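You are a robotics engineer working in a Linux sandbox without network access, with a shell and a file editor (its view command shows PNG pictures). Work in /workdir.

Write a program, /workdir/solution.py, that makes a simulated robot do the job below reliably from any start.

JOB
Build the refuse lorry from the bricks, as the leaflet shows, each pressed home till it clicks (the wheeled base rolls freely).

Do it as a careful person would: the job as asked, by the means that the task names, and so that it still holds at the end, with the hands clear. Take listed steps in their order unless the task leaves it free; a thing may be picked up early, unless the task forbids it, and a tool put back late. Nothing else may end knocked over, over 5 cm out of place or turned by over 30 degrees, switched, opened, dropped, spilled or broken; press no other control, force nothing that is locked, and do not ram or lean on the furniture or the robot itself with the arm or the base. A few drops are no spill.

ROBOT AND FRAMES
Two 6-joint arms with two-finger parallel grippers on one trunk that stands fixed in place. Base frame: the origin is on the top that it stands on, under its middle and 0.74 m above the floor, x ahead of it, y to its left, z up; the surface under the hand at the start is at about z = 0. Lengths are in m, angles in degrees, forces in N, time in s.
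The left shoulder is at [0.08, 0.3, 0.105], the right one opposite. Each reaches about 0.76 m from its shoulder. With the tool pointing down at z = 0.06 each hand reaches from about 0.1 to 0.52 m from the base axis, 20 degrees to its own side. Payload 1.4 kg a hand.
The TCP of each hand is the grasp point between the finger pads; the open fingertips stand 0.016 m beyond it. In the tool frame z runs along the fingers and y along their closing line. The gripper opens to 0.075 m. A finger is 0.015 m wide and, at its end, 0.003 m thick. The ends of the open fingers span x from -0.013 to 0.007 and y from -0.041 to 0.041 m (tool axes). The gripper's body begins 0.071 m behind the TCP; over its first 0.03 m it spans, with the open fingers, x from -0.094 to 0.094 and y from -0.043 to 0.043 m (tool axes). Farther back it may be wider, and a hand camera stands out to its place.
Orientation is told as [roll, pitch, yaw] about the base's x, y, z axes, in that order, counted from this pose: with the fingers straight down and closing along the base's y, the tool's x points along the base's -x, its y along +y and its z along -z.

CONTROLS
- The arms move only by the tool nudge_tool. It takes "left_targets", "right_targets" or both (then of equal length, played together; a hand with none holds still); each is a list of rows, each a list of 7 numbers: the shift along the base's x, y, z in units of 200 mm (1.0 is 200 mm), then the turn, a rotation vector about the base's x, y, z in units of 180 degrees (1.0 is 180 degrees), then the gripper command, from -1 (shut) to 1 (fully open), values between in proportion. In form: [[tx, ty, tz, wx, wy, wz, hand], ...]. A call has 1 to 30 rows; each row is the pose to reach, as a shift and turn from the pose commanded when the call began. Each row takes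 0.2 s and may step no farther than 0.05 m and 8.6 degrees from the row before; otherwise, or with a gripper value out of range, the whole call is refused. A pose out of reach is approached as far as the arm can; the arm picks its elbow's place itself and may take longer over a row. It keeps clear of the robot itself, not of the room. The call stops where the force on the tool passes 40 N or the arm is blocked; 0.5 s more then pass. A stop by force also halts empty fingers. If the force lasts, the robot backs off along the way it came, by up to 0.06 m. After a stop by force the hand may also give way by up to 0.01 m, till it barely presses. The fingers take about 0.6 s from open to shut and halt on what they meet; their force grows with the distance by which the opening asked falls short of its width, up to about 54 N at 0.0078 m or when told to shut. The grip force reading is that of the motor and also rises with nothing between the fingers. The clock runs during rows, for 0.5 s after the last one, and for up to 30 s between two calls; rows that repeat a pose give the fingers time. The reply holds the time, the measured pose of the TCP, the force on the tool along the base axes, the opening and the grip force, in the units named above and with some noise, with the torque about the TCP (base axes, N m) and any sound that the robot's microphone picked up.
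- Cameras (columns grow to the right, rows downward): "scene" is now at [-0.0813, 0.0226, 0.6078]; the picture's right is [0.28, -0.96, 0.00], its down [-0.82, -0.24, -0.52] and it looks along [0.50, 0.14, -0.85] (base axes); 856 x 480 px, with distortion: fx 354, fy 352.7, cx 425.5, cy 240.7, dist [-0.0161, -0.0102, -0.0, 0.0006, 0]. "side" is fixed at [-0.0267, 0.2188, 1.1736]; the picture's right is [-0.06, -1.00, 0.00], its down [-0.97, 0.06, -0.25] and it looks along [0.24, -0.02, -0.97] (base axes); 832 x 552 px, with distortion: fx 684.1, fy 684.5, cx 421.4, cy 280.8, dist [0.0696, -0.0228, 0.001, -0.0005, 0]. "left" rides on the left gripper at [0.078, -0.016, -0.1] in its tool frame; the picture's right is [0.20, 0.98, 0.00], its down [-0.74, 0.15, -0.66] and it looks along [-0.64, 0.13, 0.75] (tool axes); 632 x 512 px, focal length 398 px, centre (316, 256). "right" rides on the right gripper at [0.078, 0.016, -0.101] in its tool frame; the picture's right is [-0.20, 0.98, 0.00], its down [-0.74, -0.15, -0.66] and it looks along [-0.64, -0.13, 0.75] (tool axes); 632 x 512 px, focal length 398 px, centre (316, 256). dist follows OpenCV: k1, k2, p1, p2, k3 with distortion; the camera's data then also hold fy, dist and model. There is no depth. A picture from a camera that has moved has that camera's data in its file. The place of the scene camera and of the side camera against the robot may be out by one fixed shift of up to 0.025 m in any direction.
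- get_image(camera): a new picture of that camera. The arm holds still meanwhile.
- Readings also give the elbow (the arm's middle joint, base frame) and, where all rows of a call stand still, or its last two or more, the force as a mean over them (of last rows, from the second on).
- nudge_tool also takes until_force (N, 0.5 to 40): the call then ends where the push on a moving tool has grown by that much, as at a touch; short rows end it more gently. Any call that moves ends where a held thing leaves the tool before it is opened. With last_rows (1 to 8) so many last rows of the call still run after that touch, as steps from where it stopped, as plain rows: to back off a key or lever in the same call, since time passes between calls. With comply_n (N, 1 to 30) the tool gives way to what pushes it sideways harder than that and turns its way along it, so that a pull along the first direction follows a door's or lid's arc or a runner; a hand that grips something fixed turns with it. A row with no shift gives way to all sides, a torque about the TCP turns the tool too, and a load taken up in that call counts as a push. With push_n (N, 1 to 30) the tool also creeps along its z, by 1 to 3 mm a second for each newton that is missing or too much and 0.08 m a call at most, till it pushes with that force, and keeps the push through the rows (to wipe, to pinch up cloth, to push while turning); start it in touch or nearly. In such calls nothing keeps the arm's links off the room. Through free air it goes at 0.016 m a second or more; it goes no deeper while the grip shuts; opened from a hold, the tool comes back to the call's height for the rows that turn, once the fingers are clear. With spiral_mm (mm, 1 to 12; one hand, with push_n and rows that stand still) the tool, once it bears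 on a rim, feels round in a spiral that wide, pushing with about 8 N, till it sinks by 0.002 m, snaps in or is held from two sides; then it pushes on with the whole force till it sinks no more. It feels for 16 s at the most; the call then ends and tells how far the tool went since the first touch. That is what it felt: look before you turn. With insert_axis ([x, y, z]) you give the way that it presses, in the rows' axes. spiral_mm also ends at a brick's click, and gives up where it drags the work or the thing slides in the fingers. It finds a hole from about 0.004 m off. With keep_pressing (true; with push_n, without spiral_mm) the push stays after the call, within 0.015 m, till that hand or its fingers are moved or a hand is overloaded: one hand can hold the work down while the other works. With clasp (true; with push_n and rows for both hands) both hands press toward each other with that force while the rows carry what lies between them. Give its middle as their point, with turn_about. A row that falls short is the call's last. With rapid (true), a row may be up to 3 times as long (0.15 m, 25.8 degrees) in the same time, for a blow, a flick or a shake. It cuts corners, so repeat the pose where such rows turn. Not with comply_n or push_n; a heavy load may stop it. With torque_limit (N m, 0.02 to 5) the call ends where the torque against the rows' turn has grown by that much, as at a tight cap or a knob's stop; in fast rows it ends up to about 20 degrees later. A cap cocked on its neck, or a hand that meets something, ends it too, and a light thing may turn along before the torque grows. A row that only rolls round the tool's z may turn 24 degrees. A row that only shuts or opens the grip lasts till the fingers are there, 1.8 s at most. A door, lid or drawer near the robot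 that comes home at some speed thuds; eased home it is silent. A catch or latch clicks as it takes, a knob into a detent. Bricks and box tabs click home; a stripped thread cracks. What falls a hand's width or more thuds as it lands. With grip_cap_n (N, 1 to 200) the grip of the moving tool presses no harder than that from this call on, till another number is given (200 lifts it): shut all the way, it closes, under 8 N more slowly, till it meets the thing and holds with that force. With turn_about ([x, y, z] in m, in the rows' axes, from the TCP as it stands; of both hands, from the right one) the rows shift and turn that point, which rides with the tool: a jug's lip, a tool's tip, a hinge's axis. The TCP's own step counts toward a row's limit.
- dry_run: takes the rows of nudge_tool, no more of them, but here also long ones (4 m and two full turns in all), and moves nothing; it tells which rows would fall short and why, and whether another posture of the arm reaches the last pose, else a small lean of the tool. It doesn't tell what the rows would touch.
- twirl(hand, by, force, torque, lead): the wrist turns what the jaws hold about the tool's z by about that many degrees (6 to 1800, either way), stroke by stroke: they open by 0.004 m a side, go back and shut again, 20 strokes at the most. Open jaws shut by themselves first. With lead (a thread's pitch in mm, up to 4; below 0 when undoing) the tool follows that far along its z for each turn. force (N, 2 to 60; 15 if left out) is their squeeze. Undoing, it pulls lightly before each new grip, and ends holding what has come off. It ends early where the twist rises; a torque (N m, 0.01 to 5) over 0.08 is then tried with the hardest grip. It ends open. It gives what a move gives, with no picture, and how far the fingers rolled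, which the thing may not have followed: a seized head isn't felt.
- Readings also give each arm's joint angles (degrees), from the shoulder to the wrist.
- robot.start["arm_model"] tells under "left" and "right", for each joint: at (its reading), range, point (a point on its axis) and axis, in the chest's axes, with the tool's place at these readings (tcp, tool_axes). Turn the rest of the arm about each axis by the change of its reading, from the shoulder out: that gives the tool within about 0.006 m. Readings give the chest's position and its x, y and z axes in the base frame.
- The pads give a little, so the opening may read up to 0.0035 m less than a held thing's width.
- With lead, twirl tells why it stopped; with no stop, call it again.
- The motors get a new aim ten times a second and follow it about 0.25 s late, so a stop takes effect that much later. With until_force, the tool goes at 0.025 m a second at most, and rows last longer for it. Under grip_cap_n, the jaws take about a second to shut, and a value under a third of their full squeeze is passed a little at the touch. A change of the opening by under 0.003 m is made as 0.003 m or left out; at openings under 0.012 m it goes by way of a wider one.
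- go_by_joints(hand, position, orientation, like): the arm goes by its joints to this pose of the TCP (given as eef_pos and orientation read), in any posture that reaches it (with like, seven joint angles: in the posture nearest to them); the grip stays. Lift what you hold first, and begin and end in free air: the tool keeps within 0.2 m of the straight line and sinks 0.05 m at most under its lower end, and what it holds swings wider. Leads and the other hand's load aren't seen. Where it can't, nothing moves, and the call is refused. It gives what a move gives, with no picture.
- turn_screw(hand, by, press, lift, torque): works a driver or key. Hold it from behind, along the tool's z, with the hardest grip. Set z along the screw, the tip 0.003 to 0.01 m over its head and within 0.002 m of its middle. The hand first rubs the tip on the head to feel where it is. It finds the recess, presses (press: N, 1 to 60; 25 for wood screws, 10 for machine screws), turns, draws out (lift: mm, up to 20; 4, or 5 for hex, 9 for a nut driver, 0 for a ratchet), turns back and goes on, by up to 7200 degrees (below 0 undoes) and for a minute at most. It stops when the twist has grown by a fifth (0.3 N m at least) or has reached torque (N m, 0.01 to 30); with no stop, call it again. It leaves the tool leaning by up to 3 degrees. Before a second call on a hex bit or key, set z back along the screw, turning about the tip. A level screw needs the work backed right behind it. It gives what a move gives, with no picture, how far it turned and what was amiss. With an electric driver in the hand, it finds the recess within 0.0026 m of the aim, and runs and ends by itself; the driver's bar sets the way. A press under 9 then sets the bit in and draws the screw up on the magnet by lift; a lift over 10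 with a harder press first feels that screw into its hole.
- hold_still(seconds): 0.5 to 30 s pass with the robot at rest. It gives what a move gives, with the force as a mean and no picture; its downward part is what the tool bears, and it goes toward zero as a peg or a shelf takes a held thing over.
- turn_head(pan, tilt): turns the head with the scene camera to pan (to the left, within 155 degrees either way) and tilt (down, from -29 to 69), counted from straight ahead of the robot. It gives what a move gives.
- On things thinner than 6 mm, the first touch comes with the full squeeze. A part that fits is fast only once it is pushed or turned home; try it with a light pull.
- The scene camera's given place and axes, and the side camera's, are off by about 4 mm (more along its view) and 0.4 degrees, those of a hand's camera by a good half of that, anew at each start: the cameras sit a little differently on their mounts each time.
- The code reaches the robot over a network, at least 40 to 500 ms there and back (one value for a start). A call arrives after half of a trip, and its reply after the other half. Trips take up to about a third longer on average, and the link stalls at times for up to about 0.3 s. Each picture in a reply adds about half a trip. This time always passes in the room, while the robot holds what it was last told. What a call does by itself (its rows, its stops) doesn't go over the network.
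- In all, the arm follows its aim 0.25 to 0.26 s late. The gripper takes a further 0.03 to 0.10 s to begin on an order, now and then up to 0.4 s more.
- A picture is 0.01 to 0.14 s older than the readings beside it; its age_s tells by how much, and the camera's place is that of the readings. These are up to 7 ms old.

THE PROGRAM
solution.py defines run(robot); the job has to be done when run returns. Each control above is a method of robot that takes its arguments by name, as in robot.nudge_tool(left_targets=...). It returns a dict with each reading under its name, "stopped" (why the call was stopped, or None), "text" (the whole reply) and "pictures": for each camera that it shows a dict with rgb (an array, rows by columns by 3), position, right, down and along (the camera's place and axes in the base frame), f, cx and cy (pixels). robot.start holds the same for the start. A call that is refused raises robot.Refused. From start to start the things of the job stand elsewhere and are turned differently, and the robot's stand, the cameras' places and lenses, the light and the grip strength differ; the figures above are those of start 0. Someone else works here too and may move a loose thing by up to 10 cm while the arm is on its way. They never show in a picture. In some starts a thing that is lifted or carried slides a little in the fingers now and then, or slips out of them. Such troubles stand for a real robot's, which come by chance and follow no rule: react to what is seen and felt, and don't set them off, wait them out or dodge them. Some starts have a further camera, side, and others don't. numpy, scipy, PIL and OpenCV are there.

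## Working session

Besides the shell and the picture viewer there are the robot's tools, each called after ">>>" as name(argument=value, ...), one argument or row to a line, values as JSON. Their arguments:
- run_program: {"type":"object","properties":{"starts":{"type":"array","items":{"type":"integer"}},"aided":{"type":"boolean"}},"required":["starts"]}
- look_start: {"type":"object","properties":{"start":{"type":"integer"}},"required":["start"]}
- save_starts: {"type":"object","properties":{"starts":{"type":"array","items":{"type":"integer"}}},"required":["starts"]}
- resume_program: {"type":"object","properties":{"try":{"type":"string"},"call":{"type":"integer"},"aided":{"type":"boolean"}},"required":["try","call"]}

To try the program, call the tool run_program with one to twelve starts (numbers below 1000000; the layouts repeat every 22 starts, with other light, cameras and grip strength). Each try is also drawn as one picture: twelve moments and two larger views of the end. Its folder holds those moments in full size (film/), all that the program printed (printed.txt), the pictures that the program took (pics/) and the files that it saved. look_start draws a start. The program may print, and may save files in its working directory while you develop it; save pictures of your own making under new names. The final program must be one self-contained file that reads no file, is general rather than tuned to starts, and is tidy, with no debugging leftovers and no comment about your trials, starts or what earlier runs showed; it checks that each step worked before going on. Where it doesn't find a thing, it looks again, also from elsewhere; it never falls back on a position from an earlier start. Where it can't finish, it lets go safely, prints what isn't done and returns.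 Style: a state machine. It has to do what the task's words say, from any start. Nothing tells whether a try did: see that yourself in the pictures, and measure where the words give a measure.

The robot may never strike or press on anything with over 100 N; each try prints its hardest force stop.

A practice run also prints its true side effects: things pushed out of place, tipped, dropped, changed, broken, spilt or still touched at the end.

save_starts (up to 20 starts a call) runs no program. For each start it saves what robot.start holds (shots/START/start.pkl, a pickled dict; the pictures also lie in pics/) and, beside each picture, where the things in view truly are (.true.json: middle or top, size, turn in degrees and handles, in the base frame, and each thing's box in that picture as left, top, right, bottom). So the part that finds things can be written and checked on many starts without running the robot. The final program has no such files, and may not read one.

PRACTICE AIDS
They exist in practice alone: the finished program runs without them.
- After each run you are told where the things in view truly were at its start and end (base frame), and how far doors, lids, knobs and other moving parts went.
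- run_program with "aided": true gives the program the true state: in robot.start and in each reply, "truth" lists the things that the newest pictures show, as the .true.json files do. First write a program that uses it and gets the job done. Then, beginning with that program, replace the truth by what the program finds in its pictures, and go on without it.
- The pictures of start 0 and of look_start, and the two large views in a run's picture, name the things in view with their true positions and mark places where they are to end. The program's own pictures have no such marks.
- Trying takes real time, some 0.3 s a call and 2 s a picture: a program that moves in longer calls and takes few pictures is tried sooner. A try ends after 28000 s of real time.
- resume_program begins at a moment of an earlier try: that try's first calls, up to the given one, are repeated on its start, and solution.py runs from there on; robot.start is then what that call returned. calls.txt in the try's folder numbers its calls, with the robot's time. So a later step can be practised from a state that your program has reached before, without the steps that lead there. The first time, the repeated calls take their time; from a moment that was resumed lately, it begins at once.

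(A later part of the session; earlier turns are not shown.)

```bash
cd /workdir; cat dev/src/80_job.py
```

```text
# ---------------------------------------------------------------- the job, as a state machine

class Job:
    """Each state is a method that does one step, checks it and returns the next state."""

    HOVER = STUD + 5 * MM
    PROUD = 3.2 * MM

    def __init__(self, robot):
        self.robot, self.world = robot, World()
        self.arms = [Arm(robot, side, self.world) for side in ("left", "right")]
        self.arms[0].other, self.arms[1].other = self.arms[::-1]
        self.scouts, self.planner, self.lorry, self.errand = None, None, None, None
        self.to_do = list(LEAFLET)
        self.site_ready = False
        self.setbacks = self.errands = self.presses = 0
        self.trim, self.stoop, self.let_go_at = np.zeros(3), 0.0, None

    def run(self):
        state = self.view_room
        while state is not None:
            try:
                state = state()
            except (Trouble, self.robot.Refused) as trouble:
                print(f"{state.__name__}: {trouble}")
                self.setbacks += 1
                state = self.recover if self.setbacks < 12 else None
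        for slot in self.to_do:
            print(f"Not done: step {slot.step}, {slot.kind.name}.")

    # Getting to know the table.

    def view_room(self):
        for arm in self.arms:
            arm.follow(joint_path([arm.q, tucked(arm.q[0]), PARKED]))
        views = []
        for pan in (-35, 5, 45):
            self.robot.turn_head(pan=pan, tilt=52)
            views.append(View(self.robot.get_image(camera="scene")["pictures"]["scene"]))
        world = self.world
        world.room = Room(views, [arm.foot for arm in self.arms])
        bare = np.any([view.sample(~grown(~view.colours["table"], 2), world.cells) for view in views], axis=0)
        world.unseen = np.where(bare, 0.15, 1.0) * world.room.is_open(world.cells, 8 * MM)
        self.scouts = [Scout(arm) for arm in self.arms]
        return self.search

    def search(self):
        for _ in range(60):
            if not self.world.missing():
                return self.study_base if self.planner is None else self.decide
            (gain, number), (other_gain, other_number) = (scout.best() for scout in self.scouts)
            if other_gain > 4 * gain:
                self.scouts.reverse()
                gain, number = other_gain, other_number
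            if gain < 0.3:
                self.world.doubt(np.zeros(3), 2.0)
                continue
            try:
                self.scouts[0].visit(number)
            except Trouble as trouble:
                note(f"search: {trouble}")
        raise Trouble("not found: " + ", ".join(kind.name for kind in self.world.missing()))

    def study_base(self):
        """The arm nearer to the base builds; it looks at the base from all sides to learn its own errors."""
        self.lorry = next(thing for thing in self.world.things if thing.kind is BASE)
        self.world.base_found = True
        arm = min(self.arms, key=lambda arm: np.linalg.norm(self.lorry.middle() - arm.foot))
        self.planner = Planner(self.world, arm)
        self.world.room.register(self.world.things)
        arm.other.park()
        for angles in ((0, -10, 0), (-50, -25, 15), (-95, -8, -15), (40, -30, -15), (95, -8, 15)):
            q = arm.vantage(self.lorry.middle() + DECK * UP, *angles)
            if q is not None:
                arm.travel(q)
                self.world.survey(arm.look())
        return self.decide

    # Deciding what comes next.

    def decide(self):
        planner, self.errand, self.world.wary = self.planner, None, World.WARY
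        if not self.to_do:
            return self.finish
        if self.world.missing():
            return self.search
        self.errands += 1
        if self.errands > 40:
            return None
        if self.lorry.shape is BASE.shape and abs(planner.facing(self.lorry.spot())) > np.pi / 2:
            self.lorry.put(self.lorry.place() @ flat(0, 0, np.pi), Thing.LOOSE / 10)
        if self.site_ready and not (abs(planner.facing(self.lorry.spot())) < 35 * DEG
                                    and planner.serves(self.lorry.spot(), self.to_do[:1], -5 * MM)):
            self.site_ready, planner.site = False, None
        if not self.site_ready:
            return self.prepare_site
        planner.site = self.lorry.spot()
        self.errand = planner.fetch(self.to_do[0].kind)
        return self.reach

    def prepare_site(self):
        planner = self.planner
        if planner.site is None:
            planner.site = planner.choose_site(self.lorry, self.to_do)
        for thing in planner.in_the_way(planner.site):
            self.errand = planner.first_errand([thing], (planner.put_aside,))
            if self.errand is not None:
                return self.reach
        miss = flat_terms(inv(planner.site) @ self.lorry.spot())
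        if np.hypot(*miss[:2]) < 15 * MM and abs(miss[2]) < 10 * DEG:
            self.site_ready = True
            return self.decide
        self.errand = planner.shift_lorry(self.lorry, planner.site)
        if self.errand is None:
            planner.site = None
            raise Trouble("the lorry can't be brought to its site")
        return self.reach

    # Taking a thing and putting it down.

    def hover_pose(self):
        arm, thing, grasp = self.errand.arm, self.errand.thing, self.errand.grasp
        hover = arm.hover_for(thing.spot() @ grasp.tool, rise_over(thing, grasp), arm.balls(grasp.opening),
                              arm.obstacles(1 * MM, [thing]))
        if hover is None:
            raise Trouble(f"the way to the {thing.kind.name} is no longer free")
        return hover

    def confirm(self, arm, thing):
        """Looks again to make sure that the thing is still there, and tells how far off it was."""
        before = thing.middle()
        self.world.survey(arm.look())
        if thing not in self.world.things or thing.last_seen != self.world.looks:
            self.world.forget(thing)
            raise Trouble(f"the {thing.kind.name} is not where it was")
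        return np.linalg.norm(thing.middle() - before)

    def spoil_grasp(self, why):
        arm, thing, grasp = self.errand.arm, self.errand.thing, self.errand.grasp
        self.planner.failures.append((arm.side, thing.spot() @ grasp.tool))
        raise Trouble(f"{why} ({thing.kind.name})")

    def reach(self):
        arm, thing, grasp = self.errand.arm, self.errand.thing, self.errand.grasp
        arm.other.park()
        arm.ask_gap(grasp.opening)
        hover = self.hover_pose()
        try:
            arm.travel(arm.readings(hover), arm.line(hover, thing.spot() @ grasp.tool, 0.015))
        except Trouble as trouble:
            self.spoil_grasp(trouble)
        if self.confirm(arm, thing) > 15 * MM:
            return self.decide
        return self.descend if grasp.width else self.drag

    def drag(self):
        """Presses the shut fingers lightly on the thing, a little behind its middle, and draws it along the table."""
        arm, thing, grasp, spot = self.errand.arm, self.errand.thing, self.errand.grasp, self.errand.spot
        way = spot[:3, 3] - thing.middle()
        self.planner.failures.append((arm.side, thing.spot() @ grasp.tool))
        start = shift(*unit(way) * -3 * MM) @ thing.spot() @ grasp.tool
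        end = shift(*way) @ start
        path = arm.line(arm.tool(), start, 0.008)
        arm.follow(path)
        note("touch", show(inv(start) @ arm.tool()), arm.force)
        arm.follow(path[-1:] * 4 + arm.line(start, end, 0.005), press=3.0)
        note("dragged", show(inv(end) @ arm.tool()), arm.force)
        thing.put(shift(*way) @ thing.place(), Thing.LOOSE / 3)
        arm.rise(50 * MM)
        note("off by", self.confirm(arm, thing))
        return self.decide

    def descend(self):
        """Stops just over the thing for a last look and a trim, then puts the fingers down beside it."""
        arm, thing, grasp = self.errand.arm, self.errand.thing, self.errand.grasp
        hover, goal = self.hover_pose(), thing.spot() @ grasp.tool
        back = (hover - goal)[:3, 3] / rise_over(thing, grasp)
        poised = shift(*back * (thing.top() + 6 * MM - grasp.tips))
        arm.glide(poised @ goal, 0.008)
        if self.confirm(arm, thing) > 8 * MM:
            arm.glide(hover)
            return self.decide
        goal = thing.spot() @ grasp.tool
        note("poised", show(inv(poised @ goal) @ arm.tool()))
        for _ in range(3):
            aside = log6(inv(poised @ goal) @ arm.tool())[1]
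            if abs(aside) < 1.2 * MM:
                break
            arm.flick(arm.correction(arm.tool(), arm.tool() @ shift(y=-aside))[1:])
        bent = (arm.q - arm.readings(poised @ goal)) * [1, 0, 0, 0, 1, 1]
        note("trimmed", show(inv(poised @ goal) @ arm.tool()))
        low = shift(z=-3 * MM if grasp.tips < 3 * MM else 0) @ goal
        arm.follow([q + bent for q in arm.line(poised @ goal, low, 0.005)])
        note("down", show(inv(goal) @ arm.tool()), arm.force)
        if (arm.tool() - goal)[2, 3] > (2.2 * MM if grasp.tips < 3 * MM else 5 * MM):
            self.spoil_grasp("the fingers did not get down")
        return self.grip

    def grip(self):
        arm, thing, grasp = self.errand.arm, self.errand.thing, self.errand.grasp
        hover = self.hover_pose()
        arm.set_gap(0)
        if abs(arm.gap + 1.5 * MM - grasp.width) > 2.5 * MM:
            self.spoil_grasp(f"the fingers closed to {arm.gap / MM:.0f} mm")
        arm.load = Load(thing, inv(arm.tool()) @ thing.place())
        arm.load.seat[1, 3] = 0
        self.world.things.remove(thing)
        arm.glide(hover, 0.012)
        fit = arm.look().load
        note("held", arm.gap, round(fit.score, 2), show(grasp.tool @ arm.load.seat @ inv(thing.rest)))
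        if fit.score < 0.45:
            raise Trouble(f"the {thing.kind.name} does not show in the hand")
        return self.bring if self.errand.spot is None else self.put_down

    def put_down(self):
        arm, thing, grasp, spot = self.errand.arm, self.errand.thing, self.errand.grasp, self.errand.spot

        def way():
            goal = spot @ grasp.rest @ inv(arm.load.seat)
            hover = arm.hover_for(goal, rise_over(thing, grasp), arm.balls(grasp.opening), arm.obstacles(3 * MM))
            if hover is None:
                raise Trouble(f"there is no room for the {thing.kind.name}")
            return goal, hover

        goal, hover = way()
        try:
            arm.travel(arm.readings(hover), arm.line(hover, goal, 0.015))
        except Trouble:
            self.planner.failures.append((arm.side, goal))
            raise
        self.world.survey(arm.look())
        goal, hover = way()
        near = between(goal, hover, 0.25)
        arm.follow(arm.line(arm.tool(), near, 0.012) + arm.line(near, shift(z=-2.5 * MM) @ goal, 0.004))
        note("put", show(inv(goal) @ arm.tool()), arm.force)
        place, arm.load = arm.tool() @ arm.load.seat, None
        if grasp.rest is thing.rest:
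            thing.put(place, Thing.LOOSE / 10)
            self.world.things.append(thing)
        else:
            self.world.doubt(place[:3, 3], 0.06)
        arm.set_gap(grasp.opening)
        arm.glide(hover)
        self.world.survey(arm.look())
        return self.decide

    # Building a part in.

    def slot_goal(self):
        return self.to_do[0].pose_for(self.errand.arm.load.seat)

    def clear_height(self):
        return self.lorry.top() + 14 * MM - self.to_do[0].pose[2, 3]

    def tool_at(self, height):
        return self.lorry.place() @ shift(z=height) @ self.slot_goal() @ inv(self.errand.arm.load.seat)

    def sight_both(self, roam=2 * MM, strain=0.0):
        """The pose of the part in the hand, in the lorry's frame, from one picture of both."""
        arm, world = self.errand.arm, self.world
        view = arm.look(self.lorry)
        fit = world.find(view, self.lorry, roam, strain)
        if roam > 5 * MM:
            fit = world.off_by_a_stud(view, self.lorry.shape, fit)
        self.scores = round(fit.score, 2), round(view.load.score, 2), round(view.load.share, 2)
        if fit.score < 0.55:
            raise Trouble(f"the lorry is not where it was {self.scores}")
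        if not strain:
            world.estimate.loosen(self.lorry.index, Thing.LOOSE / 50)
            world.absorb(view, self.lorry, fit)
        return inv(fit.seen) @ view.load.seen

    def bring(self):
        arm = self.errand.arm
        if not arm.load.sits_well():
            raise Trouble(f"the {self.to_do[0].kind.name} sits badly in the fingers")
        arm.travel(arm.readings(self.tool_at(self.clear_height())))
        self.sight_both(12 * MM)
        return self.lower if arm.load.sits_well() else self.bring

    def lower(self):
        """Comes down to just over the studs, with the wrist bent a little to keep clear of a neighbour."""
        arm, slot = self.errand.arm, self.to_do[0]
        part = arm.tool() @ arm.load.seat
        aside = shift(*self.lorry.place()[:3, :3] @ slot.open_side() * 3.5 * MM)
        bend = np.r_[0, 0, 0, arm.correction(part, aside @ part)[1:]]
        start = min((inv(self.lorry.place()) @ part)[2, 3] - slot.pose[2, 3], self.clear_height())
        path = arm.line(self.tool_at(start), self.tool_at(self.HOVER), 0.007)
        arm.follow([q + bend for q in path[:1] * 2 + path])
        arm.settle()
        self.trim = slot.open_side() * 0.25 * MM
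        return self.align

    def align(self):
        """Steers the part by sight till the shoulder alone will bring it down on its studs."""
        arm, goal = self.errand.arm, shift(*self.trim + STUD * UP) @ self.slot_goal()
        levers = np.array([0.25, 0.18, 0.044])
        for attempt in range(10):
            relative = self.sight_both()
            change = arm.correction(self.lorry.place() @ relative, self.lorry.place() @ goal)
            miss = np.abs(change[1:] * levers)
            note("  align", change[1:] * levers / MM, "h", round((relative - goal)[2, 3] / MM, 1), show(inv(goal) @ relative)[3:5], self.scores)
            if (relative - goal)[2, 3] < 1.2 * MM:
                arm.lift_a_little(3 * MM)
            elif miss.max() > (0.25 + 0.025 * attempt) * MM:
                arm.flick(change[1:] * (miss > 0.2 * MM))
            else:
                self.stoop = change[0]
                return self.press
        return self.start_over

    def press(self):
        arm, goal = self.errand.arm, self.slot_goal()
        self.presses += 1
        q = arm.q + [0, self.stoop + 1.1 * DEG, 0, 0, 0, 0]
        point = (self.lorry.place() @ goal)[:3, 3]
        forces = (0, 0, 4, 8, 8, 8, 8, 8, 14, 20, 26, 31, 35, 35, 35, 35)
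        arm.send([arm.q, (arm.q + q) / 2] + [arm.leaning(q, force, point) for force in forces], may_stop=True)
        force = arm.force
        arm.send([q, arm.q])
        relative = self.sight_both(strain=1 * MM)
        note("  hard", show(shift(*-goal[:3, 3]) @ relative @ inv(pose(goal[:3, :3]))), force, arm.force, self.scores)
        miss = (relative - goal)[:3, 3]
        if miss[2] < self.PROUD / 2:
            return self.release
        seated = arm.q
        arm.lift_a_little(5 * MM)
        if (self.sight_both(strain=3 * MM) - goal)[2, 3] < miss[2] + 1.5 * MM:
            note("  came along")
            arm.follow([seated] * 3)
            return self.release
        if self.presses % 3 == 0:
            return self.start_over
        self.trim = self.trim - np.clip(miss * [0.7, 0.7, 0], -0.5 * MM, 0.5 * MM)
        return self.align

    def start_over(self):
        """Takes the part back up, where it is in full view, for a fresh approach or a fresh grip."""
        arm = self.errand.arm
        arm.glide(self.tool_at(self.clear_height()))
        arm.load.reference = None
        self.setbacks += 1
        if self.setbacks % 2 == 0:
            raise Trouble(f"the {self.to_do[0].kind.name} will not go home")
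        self.sight_both(12 * MM)
        return self.bring

    def release(self):
        arm = self.errand.arm
        self.let_go_at = inv(self.lorry.place()) @ arm.tool()
        arm.load = None
        arm.set_gap(self.errand.grasp.opening)
        arm.rise(max(self.lorry.top() + TIP + 16 * MM - arm.tool()[2, 3], 35 * MM))
        return self.inspect

    def inspect(self):
        """Looks from the side at the part just built in: is it home, or does it stand proud?"""
        arm, slot, world, lorry = self.errand.arm, self.to_do[0], self.world, self.lorry
        shape, lorry.shape = lorry.shape, lorry.shape.joined(slot.kind.shape, slot.pose)
        point = apply(lorry.place(), slot.pose[:3, 3] * [0.6, 0, 1] + slot.kind.height * UP)
        stances = (arm.vantage(point, twist, pitch) for twist in (0, 30, -30) for pitch in (-20, -28, -12))
        q = next((q for q in stances if q is not None), None)
        if q is not None:
            arm.travel(q)
        view = arm.look()
        fit = world.find(view, lorry, 8 * MM)
        whole, lorry.shape = lorry.shape, shape
        snug = np.diag(np.square([0.3 * MM] * 3 + [0.3 * DEG] * 3))
        fit = view.fit(shape, fit.seen, fit.seen, snug * 9, [s.moved(fit.seen @ slot.pose) for s in slot.kind.shape.solids])
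        screens = [solid.moved(fit.seen @ shift(y=0.0)) for solid in shape.solids]
        places = [fit.seen @ shift(z=height) @ slot.pose for height in (0, self.PROUD, STUD)]
        fits = [view.fit(slot.kind.shape, place, place, snug, screens, (2, 2)) for place in places]
        note("  inspect", round(fit.score, 2), [round(f.score, 2) for f in fits], fits[0].count, q is not None)
        if max(fits[1].score, fits[2].score) > fits[0].score:
            print("stands proud")
        lorry.shape = whole
        world.stock[slot.kind] -= 1
        self.to_do.pop(0)
        self.setbacks = self.errands = self.presses = 0
        print(f"Step {slot.step}: the {slot.kind.name} is home.")
        world.estimate.loosen(lorry.index, Thing.LOOSE / 10)
        world.survey(view)
        return self.decide

    # Setbacks and the end.

    def recover(self):
        """Gets the hand clear; a thing that it still holds is put down, one that fell is looked for."""
        if self.errand is None:
            return self.search
        arm, thing, grasp = self.errand.arm, self.errand.thing, self.errand.grasp
        arm.settle()
        if arm.load is not None and abs(arm.gap - grasp.width) > 6 * MM:
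            print(f"The {thing.kind.name} has fallen.")
            thing.put(arm.tool() @ arm.load.seat, Thing.LOOSE)
            self.world.forget(thing)
            arm.load = None
        if arm.load is None:
            arm.set_gap(grasp.opening)
        if arm.clearance(arm.q, arm.balls(), arm.obstacles(15 * MM), Arm.FLOOR) < -5 * MM:
            arm.rise(50 * MM)
        self.world.survey(arm.look())
        if arm.load is None:
            return self.decide
        self.errand.spot = self.planner.spot_for(arm, arm.load, grasp, False)
        if self.errand.spot is None:
            raise Trouble(f"there is nowhere to put the {thing.kind.name}")
        return self.put_down

    def finish(self):
        for arm in self.arms:
            arm.park()
        return None


def run(robot):
    Job(robot).run()
```

```bash
cd /workdir; cat dev/src/10_geometry.py dev/src/20_parts.py
```

```text
"""Builds the refuse lorry of the leaflet from the loose bricks on the table."""
import itertools
from collections import Counter
from functools import cached_property

import cv2
import numpy as np
from scipy.linalg import block_diag
from scipy.spatial import ConvexHull
from scipy.spatial.transform import Rotation

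MM = 0.001
DEG = np.pi / 180
UP = np.array([0.0, 0.0, 1.0])
DOWN = np.diag([-1.0, 1.0, -1.0])


# ---------------------------------------------------------------- geometry

def rx(a):
    c, s = np.cos(a), np.sin(a)
    return np.array([[1, 0, 0], [0, c, -s], [0, s, c]])


def ry(a):
    c, s = np.cos(a), np.sin(a)
    return np.array([[c, 0, s], [0, 1, 0], [-s, 0, c]])


def rz(a):
    c, s = np.cos(a), np.sin(a)
    return np.array([[c, -s, 0], [s, c, 0], [0, 0, 1]])


def pose(rotation=None, place=(0, 0, 0)):
    T = np.eye(4)
    if rotation is not None:
        T[:3, :3] = rotation
    T[:3, 3] = place
    return T


def shift(x=0.0, y=0.0, z=0.0):
    return pose(None, (x, y, z))


def flat(x, y, yaw):
    return pose(rz(yaw), (x, y, 0))


def flat_terms(T):
    return np.array([T[0, 3], T[1, 3], np.arctan2(T[1, 0], T[0, 0])])


def inv(T):
    return pose(T[:3, :3].T, -T[:3, :3].T @ T[:3, 3])


def apply(T, points):
    return np.asarray(points) @ T[:3, :3].T + T[:3, 3]


def rotvec(R):
    return Rotation.from_matrix(R).as_rotvec()


def exp6(x):
    return pose(cv2.Rodrigues(np.array(x[3:], float))[0], x[:3])


def log6(T):
    return np.r_[T[:3, 3], rotvec(T[:3, :3])]


def adjoint(T):
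    """Carries a small motion (shift, turn) from the frame T into T's parent."""
    R, p = T[:3, :3], T[:3, 3]
    A = np.zeros((6, 6))
    A[:3, :3] = A[3:, 3:] = R
    A[:3, 3:] = np.array([[0, -p[2], p[1]], [p[2], 0, -p[0]], [-p[1], p[0], 0]]) @ R
    return A


def bearing(v):
    return np.arctan2(v[1], v[0])


def wrap(a, period=2 * np.pi):
    return (a + period / 2) % period - period / 2


def unit(v):
    return v / (np.linalg.norm(v, axis=-1, keepdims=True) + 1e-12)


def between(A, B, t):
    """The pose a share t of the way from A to B."""
    return A @ exp6(log6(inv(A) @ B) * t)


class Solid:
    """A convex body, kept as its corners and its bounding planes."""

    def __init__(self, corners, planes=None):
        self.corners = np.asarray(corners, float)
        if planes is None:
            planes = np.unique(ConvexHull(self.corners).equations.round(6), axis=0)
        self.planes = planes

    def moved(self, T):
        normals = self.planes[:, :3] @ T[:3, :3].T
        return Solid(apply(T, self.corners), np.c_[normals, self.planes[:, 3] - normals @ T[:3, 3]])

    def distance(self, points):
        """How far the points lie outside (a lower bound); negative inside."""
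        return (points @ self.planes[:, :3].T + self.planes[:, 3]).max(-1)

    def hides(self, points, eye, grow):
        room = grow - (points @ self.planes[:, :3].T + self.planes[:, 3])
        rate = (eye - points) @ self.planes[:, :3].T
        t = room / np.where(np.abs(rate) < 1e-12, 1e-12, rate)
        return np.where(rate < 0, t, 0).max(1) < np.where(rate >= 0, t, 1).min(1)


def box(low, high):
    corners = np.array(list(itertools.product(*zip(low, high))), float)
    return Solid(corners, np.c_[np.r_[np.eye(3), -np.eye(3)], np.r_[np.negative(high), low]])


def box_round(points, margin=0.0):
    return box(np.min(points, axis=0) - margin, np.max(points, axis=0) + margin)


class Obstacles:
    """Solids with six planes at most, each with a margin, against which balls are tested all at once."""

    def __init__(self, *groups):
        self.planes = np.array([np.resize(solid.planes, (6, 4)) - [0, 0, 0, margin]
                                for solids, margin in groups for solid in solids])

    def distances(self, points):
        return (self.planes[..., :3] @ points.T + self.planes[..., 3:]).max(1)

    def distance(self, points):
        return self.distances(points).min(0)

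    def clearances(self, balls):
        """The room that the balls have from each solid."""
        return (self.distances(balls[:, :3]) - balls[:, 3]).min(1)


# ---------------------------------------------------------------- the parts and the leaflet's steps

PITCH, BRICK, PLATE, DECK = 16 * MM, 19.2 * MM, 6.4 * MM, 31.6 * MM
STUD, STUD_OUTER, STUD_INNER, SEAM = 4.3 * MM, 4.6 * MM, 2.9 * MM, 0.25 * MM


class Shape:
    """Sample points on a thing's edges, and the convex bodies it is made of.

    Its origin is the middle of its underside, and x runs along its length.
    """

    def __init__(self):
        self.points, self.tangents, self.brighter = np.zeros((3, 0, 3))
        self.solids, self.studs = [], []

    def add(self, points, tangents, brighter=0.0):
        self.points = np.r_[self.points, points]
        self.tangents = np.r_[self.tangents, np.broadcast_to(tangents, points.shape)]
        self.brighter = np.r_[self.brighter, np.broadcast_to(brighter, points.shape)]

    def line(self, a, b):
        count = max(1, int(np.linalg.norm(b - a) / (1.5 * MM)))
        self.add(a + np.outer((np.arange(count) + 0.5) / count, b - a), unit(b - a))

    def loop(self, corners):
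        for a, b in zip(corners, np.roll(corners, 1, axis=0)):
            self.line(a, b)

    def ring(self, T, radius, count, outside=0):
        """A circle round the z axis of T; outside is +1 or -1 where that side is brighter or darker."""
        a = (np.arange(count) + 0.5) * 2 * np.pi / count
        out = np.c_[np.cos(a), np.sin(a), 0 * a] @ T[:3, :3].T
        self.add(T[:3, 3] + radius * out, np.cross(T[:3, 2], out), outside * out)
        return T[:3, 3] + radius * out

    def prism(self, half_length, profile):
        ends = [np.array([[s * half_length, y, z] for y, z in profile]) for s in (-1, 1)]
        for end in ends:
            self.loop(end)
        for a, b in zip(*ends):
            self.line(a, b)
        self.solids.append(Solid(np.vstack(ends)))

    def block(self, half_length, half_width, low, high):
        self.prism(half_length, [(-half_width, low), (half_width, low), (half_width, high), (-half_width, high)])

    def cylinder(self, T, radius, low, high, count):
        rims = [self.ring(T @ shift(z=z), radius, count)[::count // 16] for z in (low, high)]
        self.solids.append(Solid(np.vstack(rims)))

    def stud_grid(self, columns, rows, z, y=0.0):
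        for i, j in itertools.product(range(columns), range(rows)):
            top = shift((i - (columns - 1) / 2) * PITCH, y + (j - (rows - 1) / 2) * PITCH, z + STUD)
            self.ring(top, STUD_INNER, 12, 1)
            self.ring(top, STUD_OUTER, 12, -1)
            self.studs.append(top[:3, 3])

    def corners(self):
        return np.vstack([solid.corners for solid in self.solids] + self.studs)

    def joined(self, other, T):
        """This shape with another one set on it at T; edges that end up buried are left out."""
        whole = Shape()
        solids = [s.moved(T) for s in other.solids]
        keep = np.min([s.distance(self.points) for s in solids], axis=0) > -1 * MM
        whole.add(self.points[keep], self.tangents[keep], self.brighter[keep])
        points = apply(T, other.points)
        fresh = np.min([s.distance(points) for s in self.solids], axis=0) > 0.5 * MM
        whole.add(points[fresh], other.tangents[fresh] @ T[:3, :3].T, other.brighter[fresh] @ T[:3, :3].T)
        whole.solids = self.solids + solids
        whole.studs = [p for p in self.studs if min(s.distance(p) for s in solids) > 0]
        whole.studs += [apply(T, p) for p in other.studs]
        return whole


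class Kind:
    """A sort of part: its colour, size, shape and the turn after which it looks the same."""

    def __init__(self, name, colour, columns, rows, height, form="brick"):
        self.name, self.colour, self.height, self.form = name, colour, height, form
        self.length, self.width = columns * PITCH, rows * PITCH
        self.period = 2 * np.pi if form == "slope" else np.pi / 2 if columns == rows else np.pi
        self.shape = shape = Shape()
        x, y = self.length / 2 - SEAM, self.width / 2 - SEAM
        if form == "slope":
            shape.prism(x, [(-y, SEAM), (y, SEAM), (y, height), (0, height), (-y, PLATE)])
        elif form == "round":
            shape.cylinder(pose(), x - 0.15 * MM, SEAM, height, 64)
        elif form == "base":
            shape.block(x, y, height - 9.8 * MM, height)
            for along, side in itertools.product((-1, 1), (-1, 1)):
                axle = pose(rx(-side * np.pi / 2), (along * 49 * MM, 0, 13.8 * MM))
                shape.cylinder(axle, 13.6 * MM, 33.6 * MM, 46.4 * MM, 16)
        else:
            shape.block(x, y, SEAM, height)
        if form == "slope":
            shape.stud_grid(columns, 1, height, PITCH / 2)
        elif form != "tile":
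            shape.stud_grid(columns, rows, height)

    def resting(self, rotation):
        """Its pose over its spot on the table when it is turned thus."""
        corners = self.shape.corners() @ rotation.T
        return pose(rotation, np.r_[-(rotation @ UP)[:2] * self.height / 2, -corners[:, 2].min()])

    def tumbles(self):
        """The ways in which it may lie after a fall, other than upright."""
        rotations = [rx(np.pi / 2), rx(np.pi)]
        if self.form == "slope":
            rotations += [rx(-np.pi / 2), rx(138.6 * DEG)]
        if self.form == "round":
            rotations += [rx(np.pi / 2) @ rz(spin * DEG) for spin in (30, 60)]
        if self.length > self.width and self.height == BRICK:
            rotations += [ry(np.pi / 2)]
        return [self.resting(rotation) for rotation in rotations]


BASE = Kind("wheeled base", "dark", 8, 4, DECK, "base")
GREEN = Kind("green 2x4 brick", "green", 4, 2, BRICK)
SLOPE = Kind("green sloped brick", "green", 4, 2, BRICK, "slope")
BLACK_PLATE = Kind("black plate", "dark", 4, 2, PLATE)
WHITE_PLATE = Kind("white plate", "pale", 4, 2, PLATE)
WINDOW = Kind("window frame", "pale", 4, 1, 2 * BRICK, "window")
ORANGE = Kind("orange 2x4 brick", "orange", 4, 2, BRICK)
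ORANGE_SLIM = Kind("orange 1x4 brick", "orange", 4, 1, BRICK)
ORANGE_PLATE = Kind("orange plate", "orange", 4, 2, PLATE)
GREY_TILE = Kind("grey tile", "pale", 4, 2, PLATE, "tile")
BLUE = Kind("blue 2x2 brick", "blue", 2, 2, BRICK)
BEACON = Kind("yellow round brick", "yellow", 2, 2, BRICK, "round")
YELLOW_TILE = Kind("yellow tile", "yellow", 2, 2, PLATE, "tile")
KINDS = [BASE, GREEN, SLOPE, BLACK_PLATE, WHITE_PLATE, WINDOW, ORANGE, ORANGE_SLIM, ORANGE_PLATE,
         GREY_TILE, BLUE, BEACON, YELLOW_TILE]


class Slot:
    """A part's place in the lorry: in studs from the middle of the base, in plates above its deck, and its turn."""

    def __init__(self, step, kind, x, y, level, turn):
        self.step, self.kind = step, kind
        self.pose = pose(rz(turn * DEG), (x * PITCH, y * PITCH, DECK + level * PLATE))
        self.camera_side = np.array([-np.sign(x), -float(x == 0), 0])

    def pose_for(self, seat):
        """Of the part's equivalent poses, the one that has the hand's camera over the lorry's middle."""
        turns = np.arange(0, 2 * np.pi - 0.1, self.kind.period)
        return max((self.pose @ flat(0, 0, turn) for turn in turns),
                   key=lambda T: (T @ inv(seat))[:3, 0] @ self.camera_side)

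    def open_side(self):
        """The level direction away from the parts that already stand beside this one; nil where none do."""
        body = box_round(apply(self.pose, self.kind.shape.solids[0].corners), np.array([1, 1, -1]) * MM).corners
        for built in LEAFLET[:LEAFLET.index(self)]:
            corners = apply(built.pose, built.kind.shape.solids[0].corners)
            if (corners.min(0) < body.max(0)).all() and (corners.max(0) > body.min(0)).all():
                return unit((self.pose - built.pose)[:3, 3] * np.abs(self.camera_side))
        return np.zeros(3)


# The cab is at +x and the building arm at -y.
LEAFLET = [Slot(*entry) for entry in (
    (2, GREEN, 0, -1, 0, 0), (2, GREEN, 0, 1, 0, 0),
    (3, BLACK_PLATE, -3, 0, 0, 90), (3, BLACK_PLATE, 3, 0, 0, 90),
    (4, ORANGE, 3, 0, 1, 90), (4, WHITE_PLATE, 1, 0, 3, 90), (4, WHITE_PLATE, -1, 0, 3, 90),
    (5, GREEN, 0, -1, 4, 0), (5, GREEN, 0, 1, 4, 0),
    (6, SLOPE, -1, 0, 7, -90), (6, GREEN, 1, 0, 7, 90),
    (7, ORANGE_SLIM, 2.5, 0, 4, 90), (7, ORANGE_SLIM, 2.5, 0, 7, 90), (7, WINDOW, 3.5, 0, 4, 90),
    (8, GREY_TILE, 1, 0, 10, 90), (8, ORANGE_PLATE, 3, 0, 10, 90),
    (9, BLUE, -3, 0, 1, 90), (9, BLUE, -3, 0, 4, 90),
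    (10, YELLOW_TILE, -3, 0, 7, 90), (10, BEACON, 3, 0, 11, 90))]
```

```bash
cd /workdir; cat dev/src/30_vision.py dev/src/44_room.py
```

```text
# ---------------------------------------------------------------- fitting shapes to pictures

class Fit:
    """A shape's pose in a camera's frame, what the picture tells of it, and how well the edges agree."""

    def __init__(self, seen, information=np.zeros((6, 6)), tension=np.zeros(6), score=0.0, count=0, share=0.0):
        self.seen, self.information, self.tension = seen, information, tension
        self.score, self.count, self.share = score, count, share

    def evidence(self):
        return self.count * (self.score - 0.5)

    def pull(self, expected):
        """The picture's own measure of the way from an expected pose, times the information."""
        return self.tension + self.information @ log6(inv(expected) @ self.seen)


def camera_pose(picture):
    u, _, v = np.linalg.svd(np.c_[picture["right"], picture["down"], picture["along"]])
    return pose(u @ v, picture["position"])


def grown(mask, pixels):
    return cv2.dilate(mask.astype(np.uint8), np.ones((2 * pixels + 1,) * 2)) > 0


class View:
    """One picture, free of distortion, with the means to tell its colours and fit shapes to its edges."""

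    MARGIN = 100

    def __init__(self, picture):
        self.focal = picture["f"]
        self.centre = np.array([picture["cx"], picture["cy"]]) - 0.5
        self.rgb = np.ascontiguousarray(picture["rgb"])
        self.height, self.width = self.rgb.shape[:2]
        if picture.get("dist") is not None:
            ideal = np.array([[self.focal, 0, self.centre[0]], [0, self.focal, self.centre[1]], [0, 0, 1]])
            real = ideal.copy()
            real[1, 1] = picture.get("fy", self.focal)
            self.rgb = cv2.undistort(self.rgb, real, np.array(picture["dist"], float), None, ideal)
        self.camera = camera_pose(picture)
        self.smooth = cv2.GaussianBlur(self.rgb.astype(np.float32), (0, 0), 0.7) + 25
        self.last_row = self.height - 4
        self.screens = []

    def project(self, points):
        return points[..., :2] / np.maximum(points[..., 2:], 1e-3) * self.focal + self.centre

    def rays(self, pixels):
        pixels = np.asarray(pixels, float)
        return np.concatenate([(pixels - self.centre) / self.focal, np.ones_like(pixels[..., :1])], -1)

    def on_level(self, pixels, z=0.0):
        rays = self.rays(pixels) @ self.camera[:3, :3].T
        return self.camera[:3, 3] + rays * (z - self.camera[2, 3]) / np.minimum(rays[..., 2:], -1e-3)

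    def sample(self, image, points, camera=None):
        """The image's values where it shows these points of the room; 0 for points out of view."""
        pixels = self.project(apply(inv(self.camera if camera is None else camera), points))
        inside = (pixels >= 0).all(-1) & (pixels < [self.width - 1, self.last_row]).all(-1)
        pixels = np.round(pixels * inside[..., None]).astype(int)
        return image[pixels[..., 1], pixels[..., 0]] * inside

    def outline(self, points):
        return cv2.convexHull(np.clip(self.project(points), -2000, 2000).round().astype(np.int32))

    def silhouette(self, points):
        """The mask of the hull of some points in the camera's frame."""
        mask = np.zeros((self.height, self.width), np.uint8)
        return cv2.fillConvexPoly(mask, self.outline(points), 1) > 0

    @cached_property
    def colours(self):
        """A mask for each colour, told by how it differs from the pale green of the table."""
        red, green, blue = cv2.split(np.log(cv2.GaussianBlur(self.smooth, (0, 0), 0.8) - 17))
        traits = [green - (red + blue) / 2, red - blue, red - green, (red + green + blue) / 3]
        likely = ((traits[0] > 0.05) & (traits[0] < 0.2) & (traits[3] > 4.2))[::4, ::4]
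        usual = [np.median(trait[::4, ::4][likely]) for trait in traits] if likely.sum() > 200 else [0.1, 0, -0.1, 5]
        tint, warmth, redness, light = (trait - np.float32(value) for trait, value in zip(traits, usual))
        warm, cold = warmth > 0.6, (warmth < -0.5) & (warmth < redness - 0.3)
        orange = warm & (redness - 0.1 > 0.24 * warmth)
        verdant = (tint > 0.25) & ~warm & ~cold
        plain = ((tint < -0.05) | (light < -1.1)) & ~grown(warm | cold | verdant, 2)
        return {"orange": orange, "yellow": warm & ~orange, "blue": cold, "green": verdant, "plain": plain,
                "black": plain & (light < -1.65),
                "table": (tint > -0.05) & (tint < 0.15) & (np.abs(warmth) < 0.3) & (light > -1.1)}

    def shade(self, mask):
        """Dark or pale. Glare can make a black part's top look white, but never its sides and hollows."""
        return "dark" if self.colours["black"][mask].mean() > 0.03 else "pale"

    @cached_property
    def unscreened(self):
        """The mask of what the hand, and what it holds, leave open."""
        hidden = np.zeros((self.height, self.width), bool)
        hidden[self.last_row:] = True
        for solid in self.screens:
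            hidden |= self.silhouette(solid.corners)
        return ~grown(hidden, 14)

    def visible(self, shape, seen, screens=()):
        """The samples of a shape that nothing screens, and how many face the camera in all."""
        eye = inv(seen)[:3, 3]
        index = np.arange(len(shape.points))
        for solid in shape.solids:
            index = index[~solid.hides(shape.points[index], eye, -0.15 * MM)]
        if shape.studs:
            index = index[~behind_studs(shape.points[index], np.array(shape.studs), eye)]
        facing = len(index)
        pixels = self.project(apply(seen, shape.points[index]))
        index = index[(pixels > 3).all(1) & (pixels < [self.width - 4, self.last_row]).all(1)]
        for solid in list(self.screens) + list(screens):
            index = index[~solid.hides(apply(seen, shape.points[index]), np.zeros(3), 1 * MM)]
        return index, facing

    def edges_near(self, shape, index, seen, reach):
        """For each sample: its point, the edge's normal, the way to the nearest edge, and its strength."""
        points = apply(seen, shape.points[index])
        pixels = self.project(points)
        along = unit(self.project(points + shape.tangents[index] @ seen[:3, :3].T * 1e-4) - pixels)
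        normals = np.c_[-along[:, 1], along[:, 0]]
        brighter = self.project(points + shape.brighter[index] @ seen[:3, :3].T * 1e-4) - pixels
        sign = np.sign((brighter * normals).sum(1))[:, None]
        steps = np.arange(-reach - 1, reach + 1.01, 0.5)
        grid = (pixels[:, None] + steps[None, :, None] * normals[:, None]).astype(np.float32)
        profile = cv2.remap(self.smooth, grid[..., 0], grid[..., 1], cv2.INTER_CUBIC, borderMode=cv2.BORDER_REPLICATE)
        profile /= profile.mean(1, keepdims=True)
        change, steps = profile[:, 2:] - profile[:, :-2], steps[1:-1]
        slope = np.where(sign != 0, np.maximum(change.sum(2) * sign / 3 ** 0.5, 0), np.linalg.norm(change, axis=2))
        peaks = (slope[:, 1:-1] >= slope[:, :-2]) & (slope[:, 1:-1] > slope[:, 2:])
        merit = peaks * np.sqrt(slope[:, 1:-1]) * np.exp(-(steps[1:-1] / reach) ** 2)
        best, row = merit.argmax(1) + 1, np.arange(len(index))
        before, top, after = slope[row, best - 1], slope[row, best], slope[row, best + 1]
        strength = (merit.max(1) > 0) * top ** 2 / (top ** 2 + 0.05 ** 2)
        offset = steps[best] + 0.25 * (before - after) / np.minimum(before - 2 * top + after, -1e-6)
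        return points, normals, np.where(strength > 0, offset, 0), strength

    def fit(self, shape, seen, expected, spread, screens=(), reaches=(5, 4, 3, 2, 2)):
        """Pulls a shape from a first pose on to the picture's edges, given an expected pose and its covariance."""
        weight = np.linalg.inv(spread)
        for turn, reach in enumerate(reaches):
            if turn in (0, len(reaches) - 2):
                index, facing = self.visible(shape, seen, screens)
                if len(index) < 25:
                    return Fit(seen)
            points, normals, offset, strength = self.edges_near(shape, index, seen, reach)
            pull = np.c_[normals, -(normals * points[:, :2]).sum(1) / points[:, 2]] * self.focal / points[:, 2:]
            pull = pull @ seen[:3, :3]
            J = np.c_[pull, np.cross(shape.points[index], pull)]
            step, home = np.zeros(6), log6(inv(seen) @ expected)
            for _ in range(3):
                trust = 0.25 * strength / (1 + ((offset - J @ step) / (0.25 * reach)) ** 2)
                information = J.T @ (J * trust[:, None])
                step = np.linalg.solve(information + weight, J.T @ (trust * offset) + weight @ home)
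            seen = seen @ exp6(step)
        score = np.mean(strength * np.exp(-((offset - J @ step) / 1.2) ** 2))
        return Fit(seen, information, weight @ (step - home), score, len(index), len(index) / facing)

    @cached_property
    def edge_maps(self):
        """Edge strength in eight directions, at half size and with a blank margin."""
        tone = np.log(self.smooth)
        gx, gy = cv2.Sobel(tone, -1, 1, 0) / 8, cv2.Sobel(tone, -1, 0, 1) / 8
        xx, xy, yy = (np.einsum("ijk,ijk->ij", a, b) for a, b in ((gx, gx), (gx, gy), (gy, gy)))
        scale = 1 / (xx + yy + 0.04 ** 2)
        cos, sin, total = (xx - yy) * scale, 2 * xy * scale, (xx + yy) * scale
        maps = []
        for a in np.arange(8, dtype=np.float32) * np.float32(np.pi / 4):
            strength = np.maximum(cos * np.cos(a) + sin * np.sin(a) - 0.3 * total, 0) / 0.7
            strength = cv2.dilate(strength, np.ones((3, 3)))
            maps.append(np.pad(cv2.resize(strength, None, fx=0.5, fy=0.5, interpolation=cv2.INTER_AREA), self.MARGIN))
        return np.array(maps, np.float32)

    def slide(self, shape, seen, reach, screens=()):
        """Slides a shape across the picture, up to reach pixels, to where it covers most edges."""
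        radius = int(min(reach, 180) / 2)
        index, _ = self.visible(shape, seen, screens)
        if len(index) < 25:
            return 0.0, seen
        index = index[np.linspace(0, len(index) - 1, min(300, len(index))).astype(int)]
        points = apply(seen, shape.points[index])
        pixels = self.project(points)
        along = self.project(points + shape.tangents[index] @ seen[:3, :3].T * 1e-4) - pixels
        bins = np.round(np.arctan2(along[:, 0], -along[:, 1]) / (np.pi / 8)).astype(int) % 8
        size = 2 * radius + 1
        votes = np.zeros((size, size), np.float32)
        for b, (u, v) in zip(bins, np.round((pixels - 0.5) / 2).astype(int) + self.MARGIN - radius):
            votes += self.edge_maps[b, v:v + size, u:u + size]
        v, u = np.unravel_index(votes.argmax(), votes.shape)
        middle = pixels.mean(0)
        old, new = unit(self.rays(middle)), unit(self.rays(middle + 2 * np.array([u - radius, v - radius])))
        return votes.max() / len(index), exp6(np.r_[0, 0, 0, np.cross(old, new)]) @ seen


def behind_studs(points, tops, eye):
    """Which points the studs with these tops hide from the eye."""
    rays = eye - points
    rise = np.maximum(rays[:, 2:], 1e-6)
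    low = np.maximum((tops[:, 2] - STUD - points[:, 2:]) / rise, 0)
    high = (tops[:, 2] - points[:, 2:]) / rise
    gap = tops[None, :, :2] - points[:, None, :2]
    nearest = (gap * rays[:, None, :2]).sum(2) / ((rays[:, :2] ** 2).sum(1, keepdims=True) + 1e-12)
    miss = gap - np.clip(nearest, low, np.maximum(high, low))[..., None] * rays[:, None, :2]
    return (((miss ** 2).sum(2) < STUD_OUTER ** 2) & (high * rise > 0.3 * MM)).any(1)


# ---------------------------------------------------------------- the room

class Trouble(Exception):
    """A step did not go as planned."""


class Room:
    """The table, the walls round it, the leaflet and the robot's own fixed parts, from the head's pictures."""

    CELL = 4 * MM
    LEAFLET_WIDTH, LEAFLET_DEPTH, LEAFLET_HEIGHT = 0.42, 0.149, 0.257
    BINS_HEIGHT = 0.22

    def __init__(self, views, feet):
        self.views, self.feet = views, feet
        self.doubt = 30 * MM
        self.plates = [box((-0.036, -0.101, 0), (0.036, 0.101, 0.01)).moved(shift(*foot[:2])) for foot in feet]
        self.mast = [box((-0.045, -0.045, 0), (0.045, 0.045, 0.09)), box((-0.03, -0.03, 0), (0.03, 0.03, 0.6)),
                     box((-0.17, -0.1, 0.5), (0.06, 0.1, 0.75))]
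        self.measure()

    def is_table(self, points):
        return np.any([view.sample(view.colours["table"], points) for view in self.views], axis=0)

    def measure(self):
        axis = np.arange(-1.2, 1.2, self.CELL)
        grid = np.dstack(np.meshgrid(axis, axis, indexing="ij") + (np.zeros((len(axis),) * 2),))
        mask = cv2.morphologyEx(self.is_table(grid).astype(np.uint8), cv2.MORPH_OPEN, np.ones((4, 4)))
        _, labels, stats, _ = cv2.connectedComponentsWithStats(mask)
        largest = 1 + stats[1:, cv2.CC_STAT_AREA].argmax()
        points = grid[labels == largest]
        turn = wrap(cv2.minAreaRect(points[:, :2].astype(np.float32))[2] * DEG, np.pi / 2)
        self.frame = flat(0, 0, turn)
        self.low, self.high = np.percentile(apply(inv(self.frame), points), [0.1, 99.9], axis=0)
        self.fixtures = self.walls() + [self.find_leaflet()]

    def walls(self):
        """The edges away from the robot count as walls; behind the left arm stand bins, higher than the table."""
        own = apply(inv(self.frame), self.feet)
        walls = [box((-2, 0, -2), (self.low[0], 2, self.BINS_HEIGHT)).moved(self.frame)]
        for axis, sign in itertools.product((0, 1), (-1, 1)):
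            edge = (self.high if sign > 0 else self.low)[axis]
            if sign > 0 or own[:, axis].min() - edge > 0.25:
                low, high = np.full(3, -2.0), np.full(3, 2.0)
                (low if sign > 0 else high)[axis] = edge
                walls.append(box(low, high).moved(self.frame))
        return walls

    def on_table(self, points, inset=0.0):
        local = apply(inv(self.frame), points)[..., :2]
        return ((local > self.low[:2] + inset) & (local < self.high[:2] - inset)).all(-1)

    def is_open(self, points, margin=0.0):
        """Which of these points on the table have nothing fixed within the margin."""
        fixed = Obstacles((self.fixtures + self.plates + self.mast, margin))
        level = points.reshape(-1, 3) * [1, 1, 0] + 5 * MM * UP
        return self.on_table(points, margin) & (fixed.distance(level) > 0).reshape(points.shape[:-1])

    def find_leaflet(self):
        """Its foot is the stretch of its width that has the table before it and hides the table behind it."""
        xs, ys = np.arange(0.15, 1.0, self.CELL), np.arange(-1.0, 1.0, self.CELL)
        grid = np.dstack(np.meshgrid(xs, ys, indexing="ij") + (np.zeros((len(xs), len(ys))),))
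        span = int(self.LEAFLET_WIDTH / self.CELL)
        best = (-1, None)
        for turn in np.arange(-30, 30.1, 1.0) * DEG:
            points = grid @ rz(turn).T
            table = self.is_table(points)
            hidden = ~table & self.on_table(points, 0.01)
            step = cv2.blur((table[:-2] & hidden[2:]).astype(np.float32), (span, 2))
            i, j = np.unravel_index(step.argmax(), step.shape)
            best = max(best, (step[i, j], pose(rz(turn), points[i + 1, j])), key=lambda found: found[0])
        if best[0] < 0.35:
            raise Trouble("the leaflet is not in sight")
        half = self.LEAFLET_WIDTH / 2 + 10 * MM
        side = [(-10 * MM, 0), (self.LEAFLET_DEPTH - 10 * MM, self.LEAFLET_HEIGHT), (0.3, self.LEAFLET_HEIGHT), (0.3, 0)]
        return Solid([(x, y, z) for x, z in side for y in (-half, half)]).moved(best[1])

    def register(self, things):
        """Shifts the head's camera so that the bright parts fall on their colours, then measures anew."""
        bright = [thing for thing in things if thing.kind.colour not in ("dark", "pale")]
        if len(bright) < 5:
            return
        steps = np.arange(-33, 34, 3) * MM
        shifts = np.array(list(itertools.product(steps, repeat=3)))
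        votes = np.zeros(len(shifts))
        for view, colour in itertools.product(self.views, {thing.kind.colour for thing in bright}):
            soft = cv2.GaussianBlur(view.colours[colour].astype(np.float32), (0, 0), 5)
            for thing in (thing for thing in bright if thing.kind.colour == colour):
                votes += view.sample(soft, apply(thing.place(), UP * thing.kind.height * 0.6) - shifts)
        for view in self.views:
            view.camera = shift(*shifts[votes.argmax()]) @ view.camera
        self.doubt = 8 * MM
        self.measure()
```

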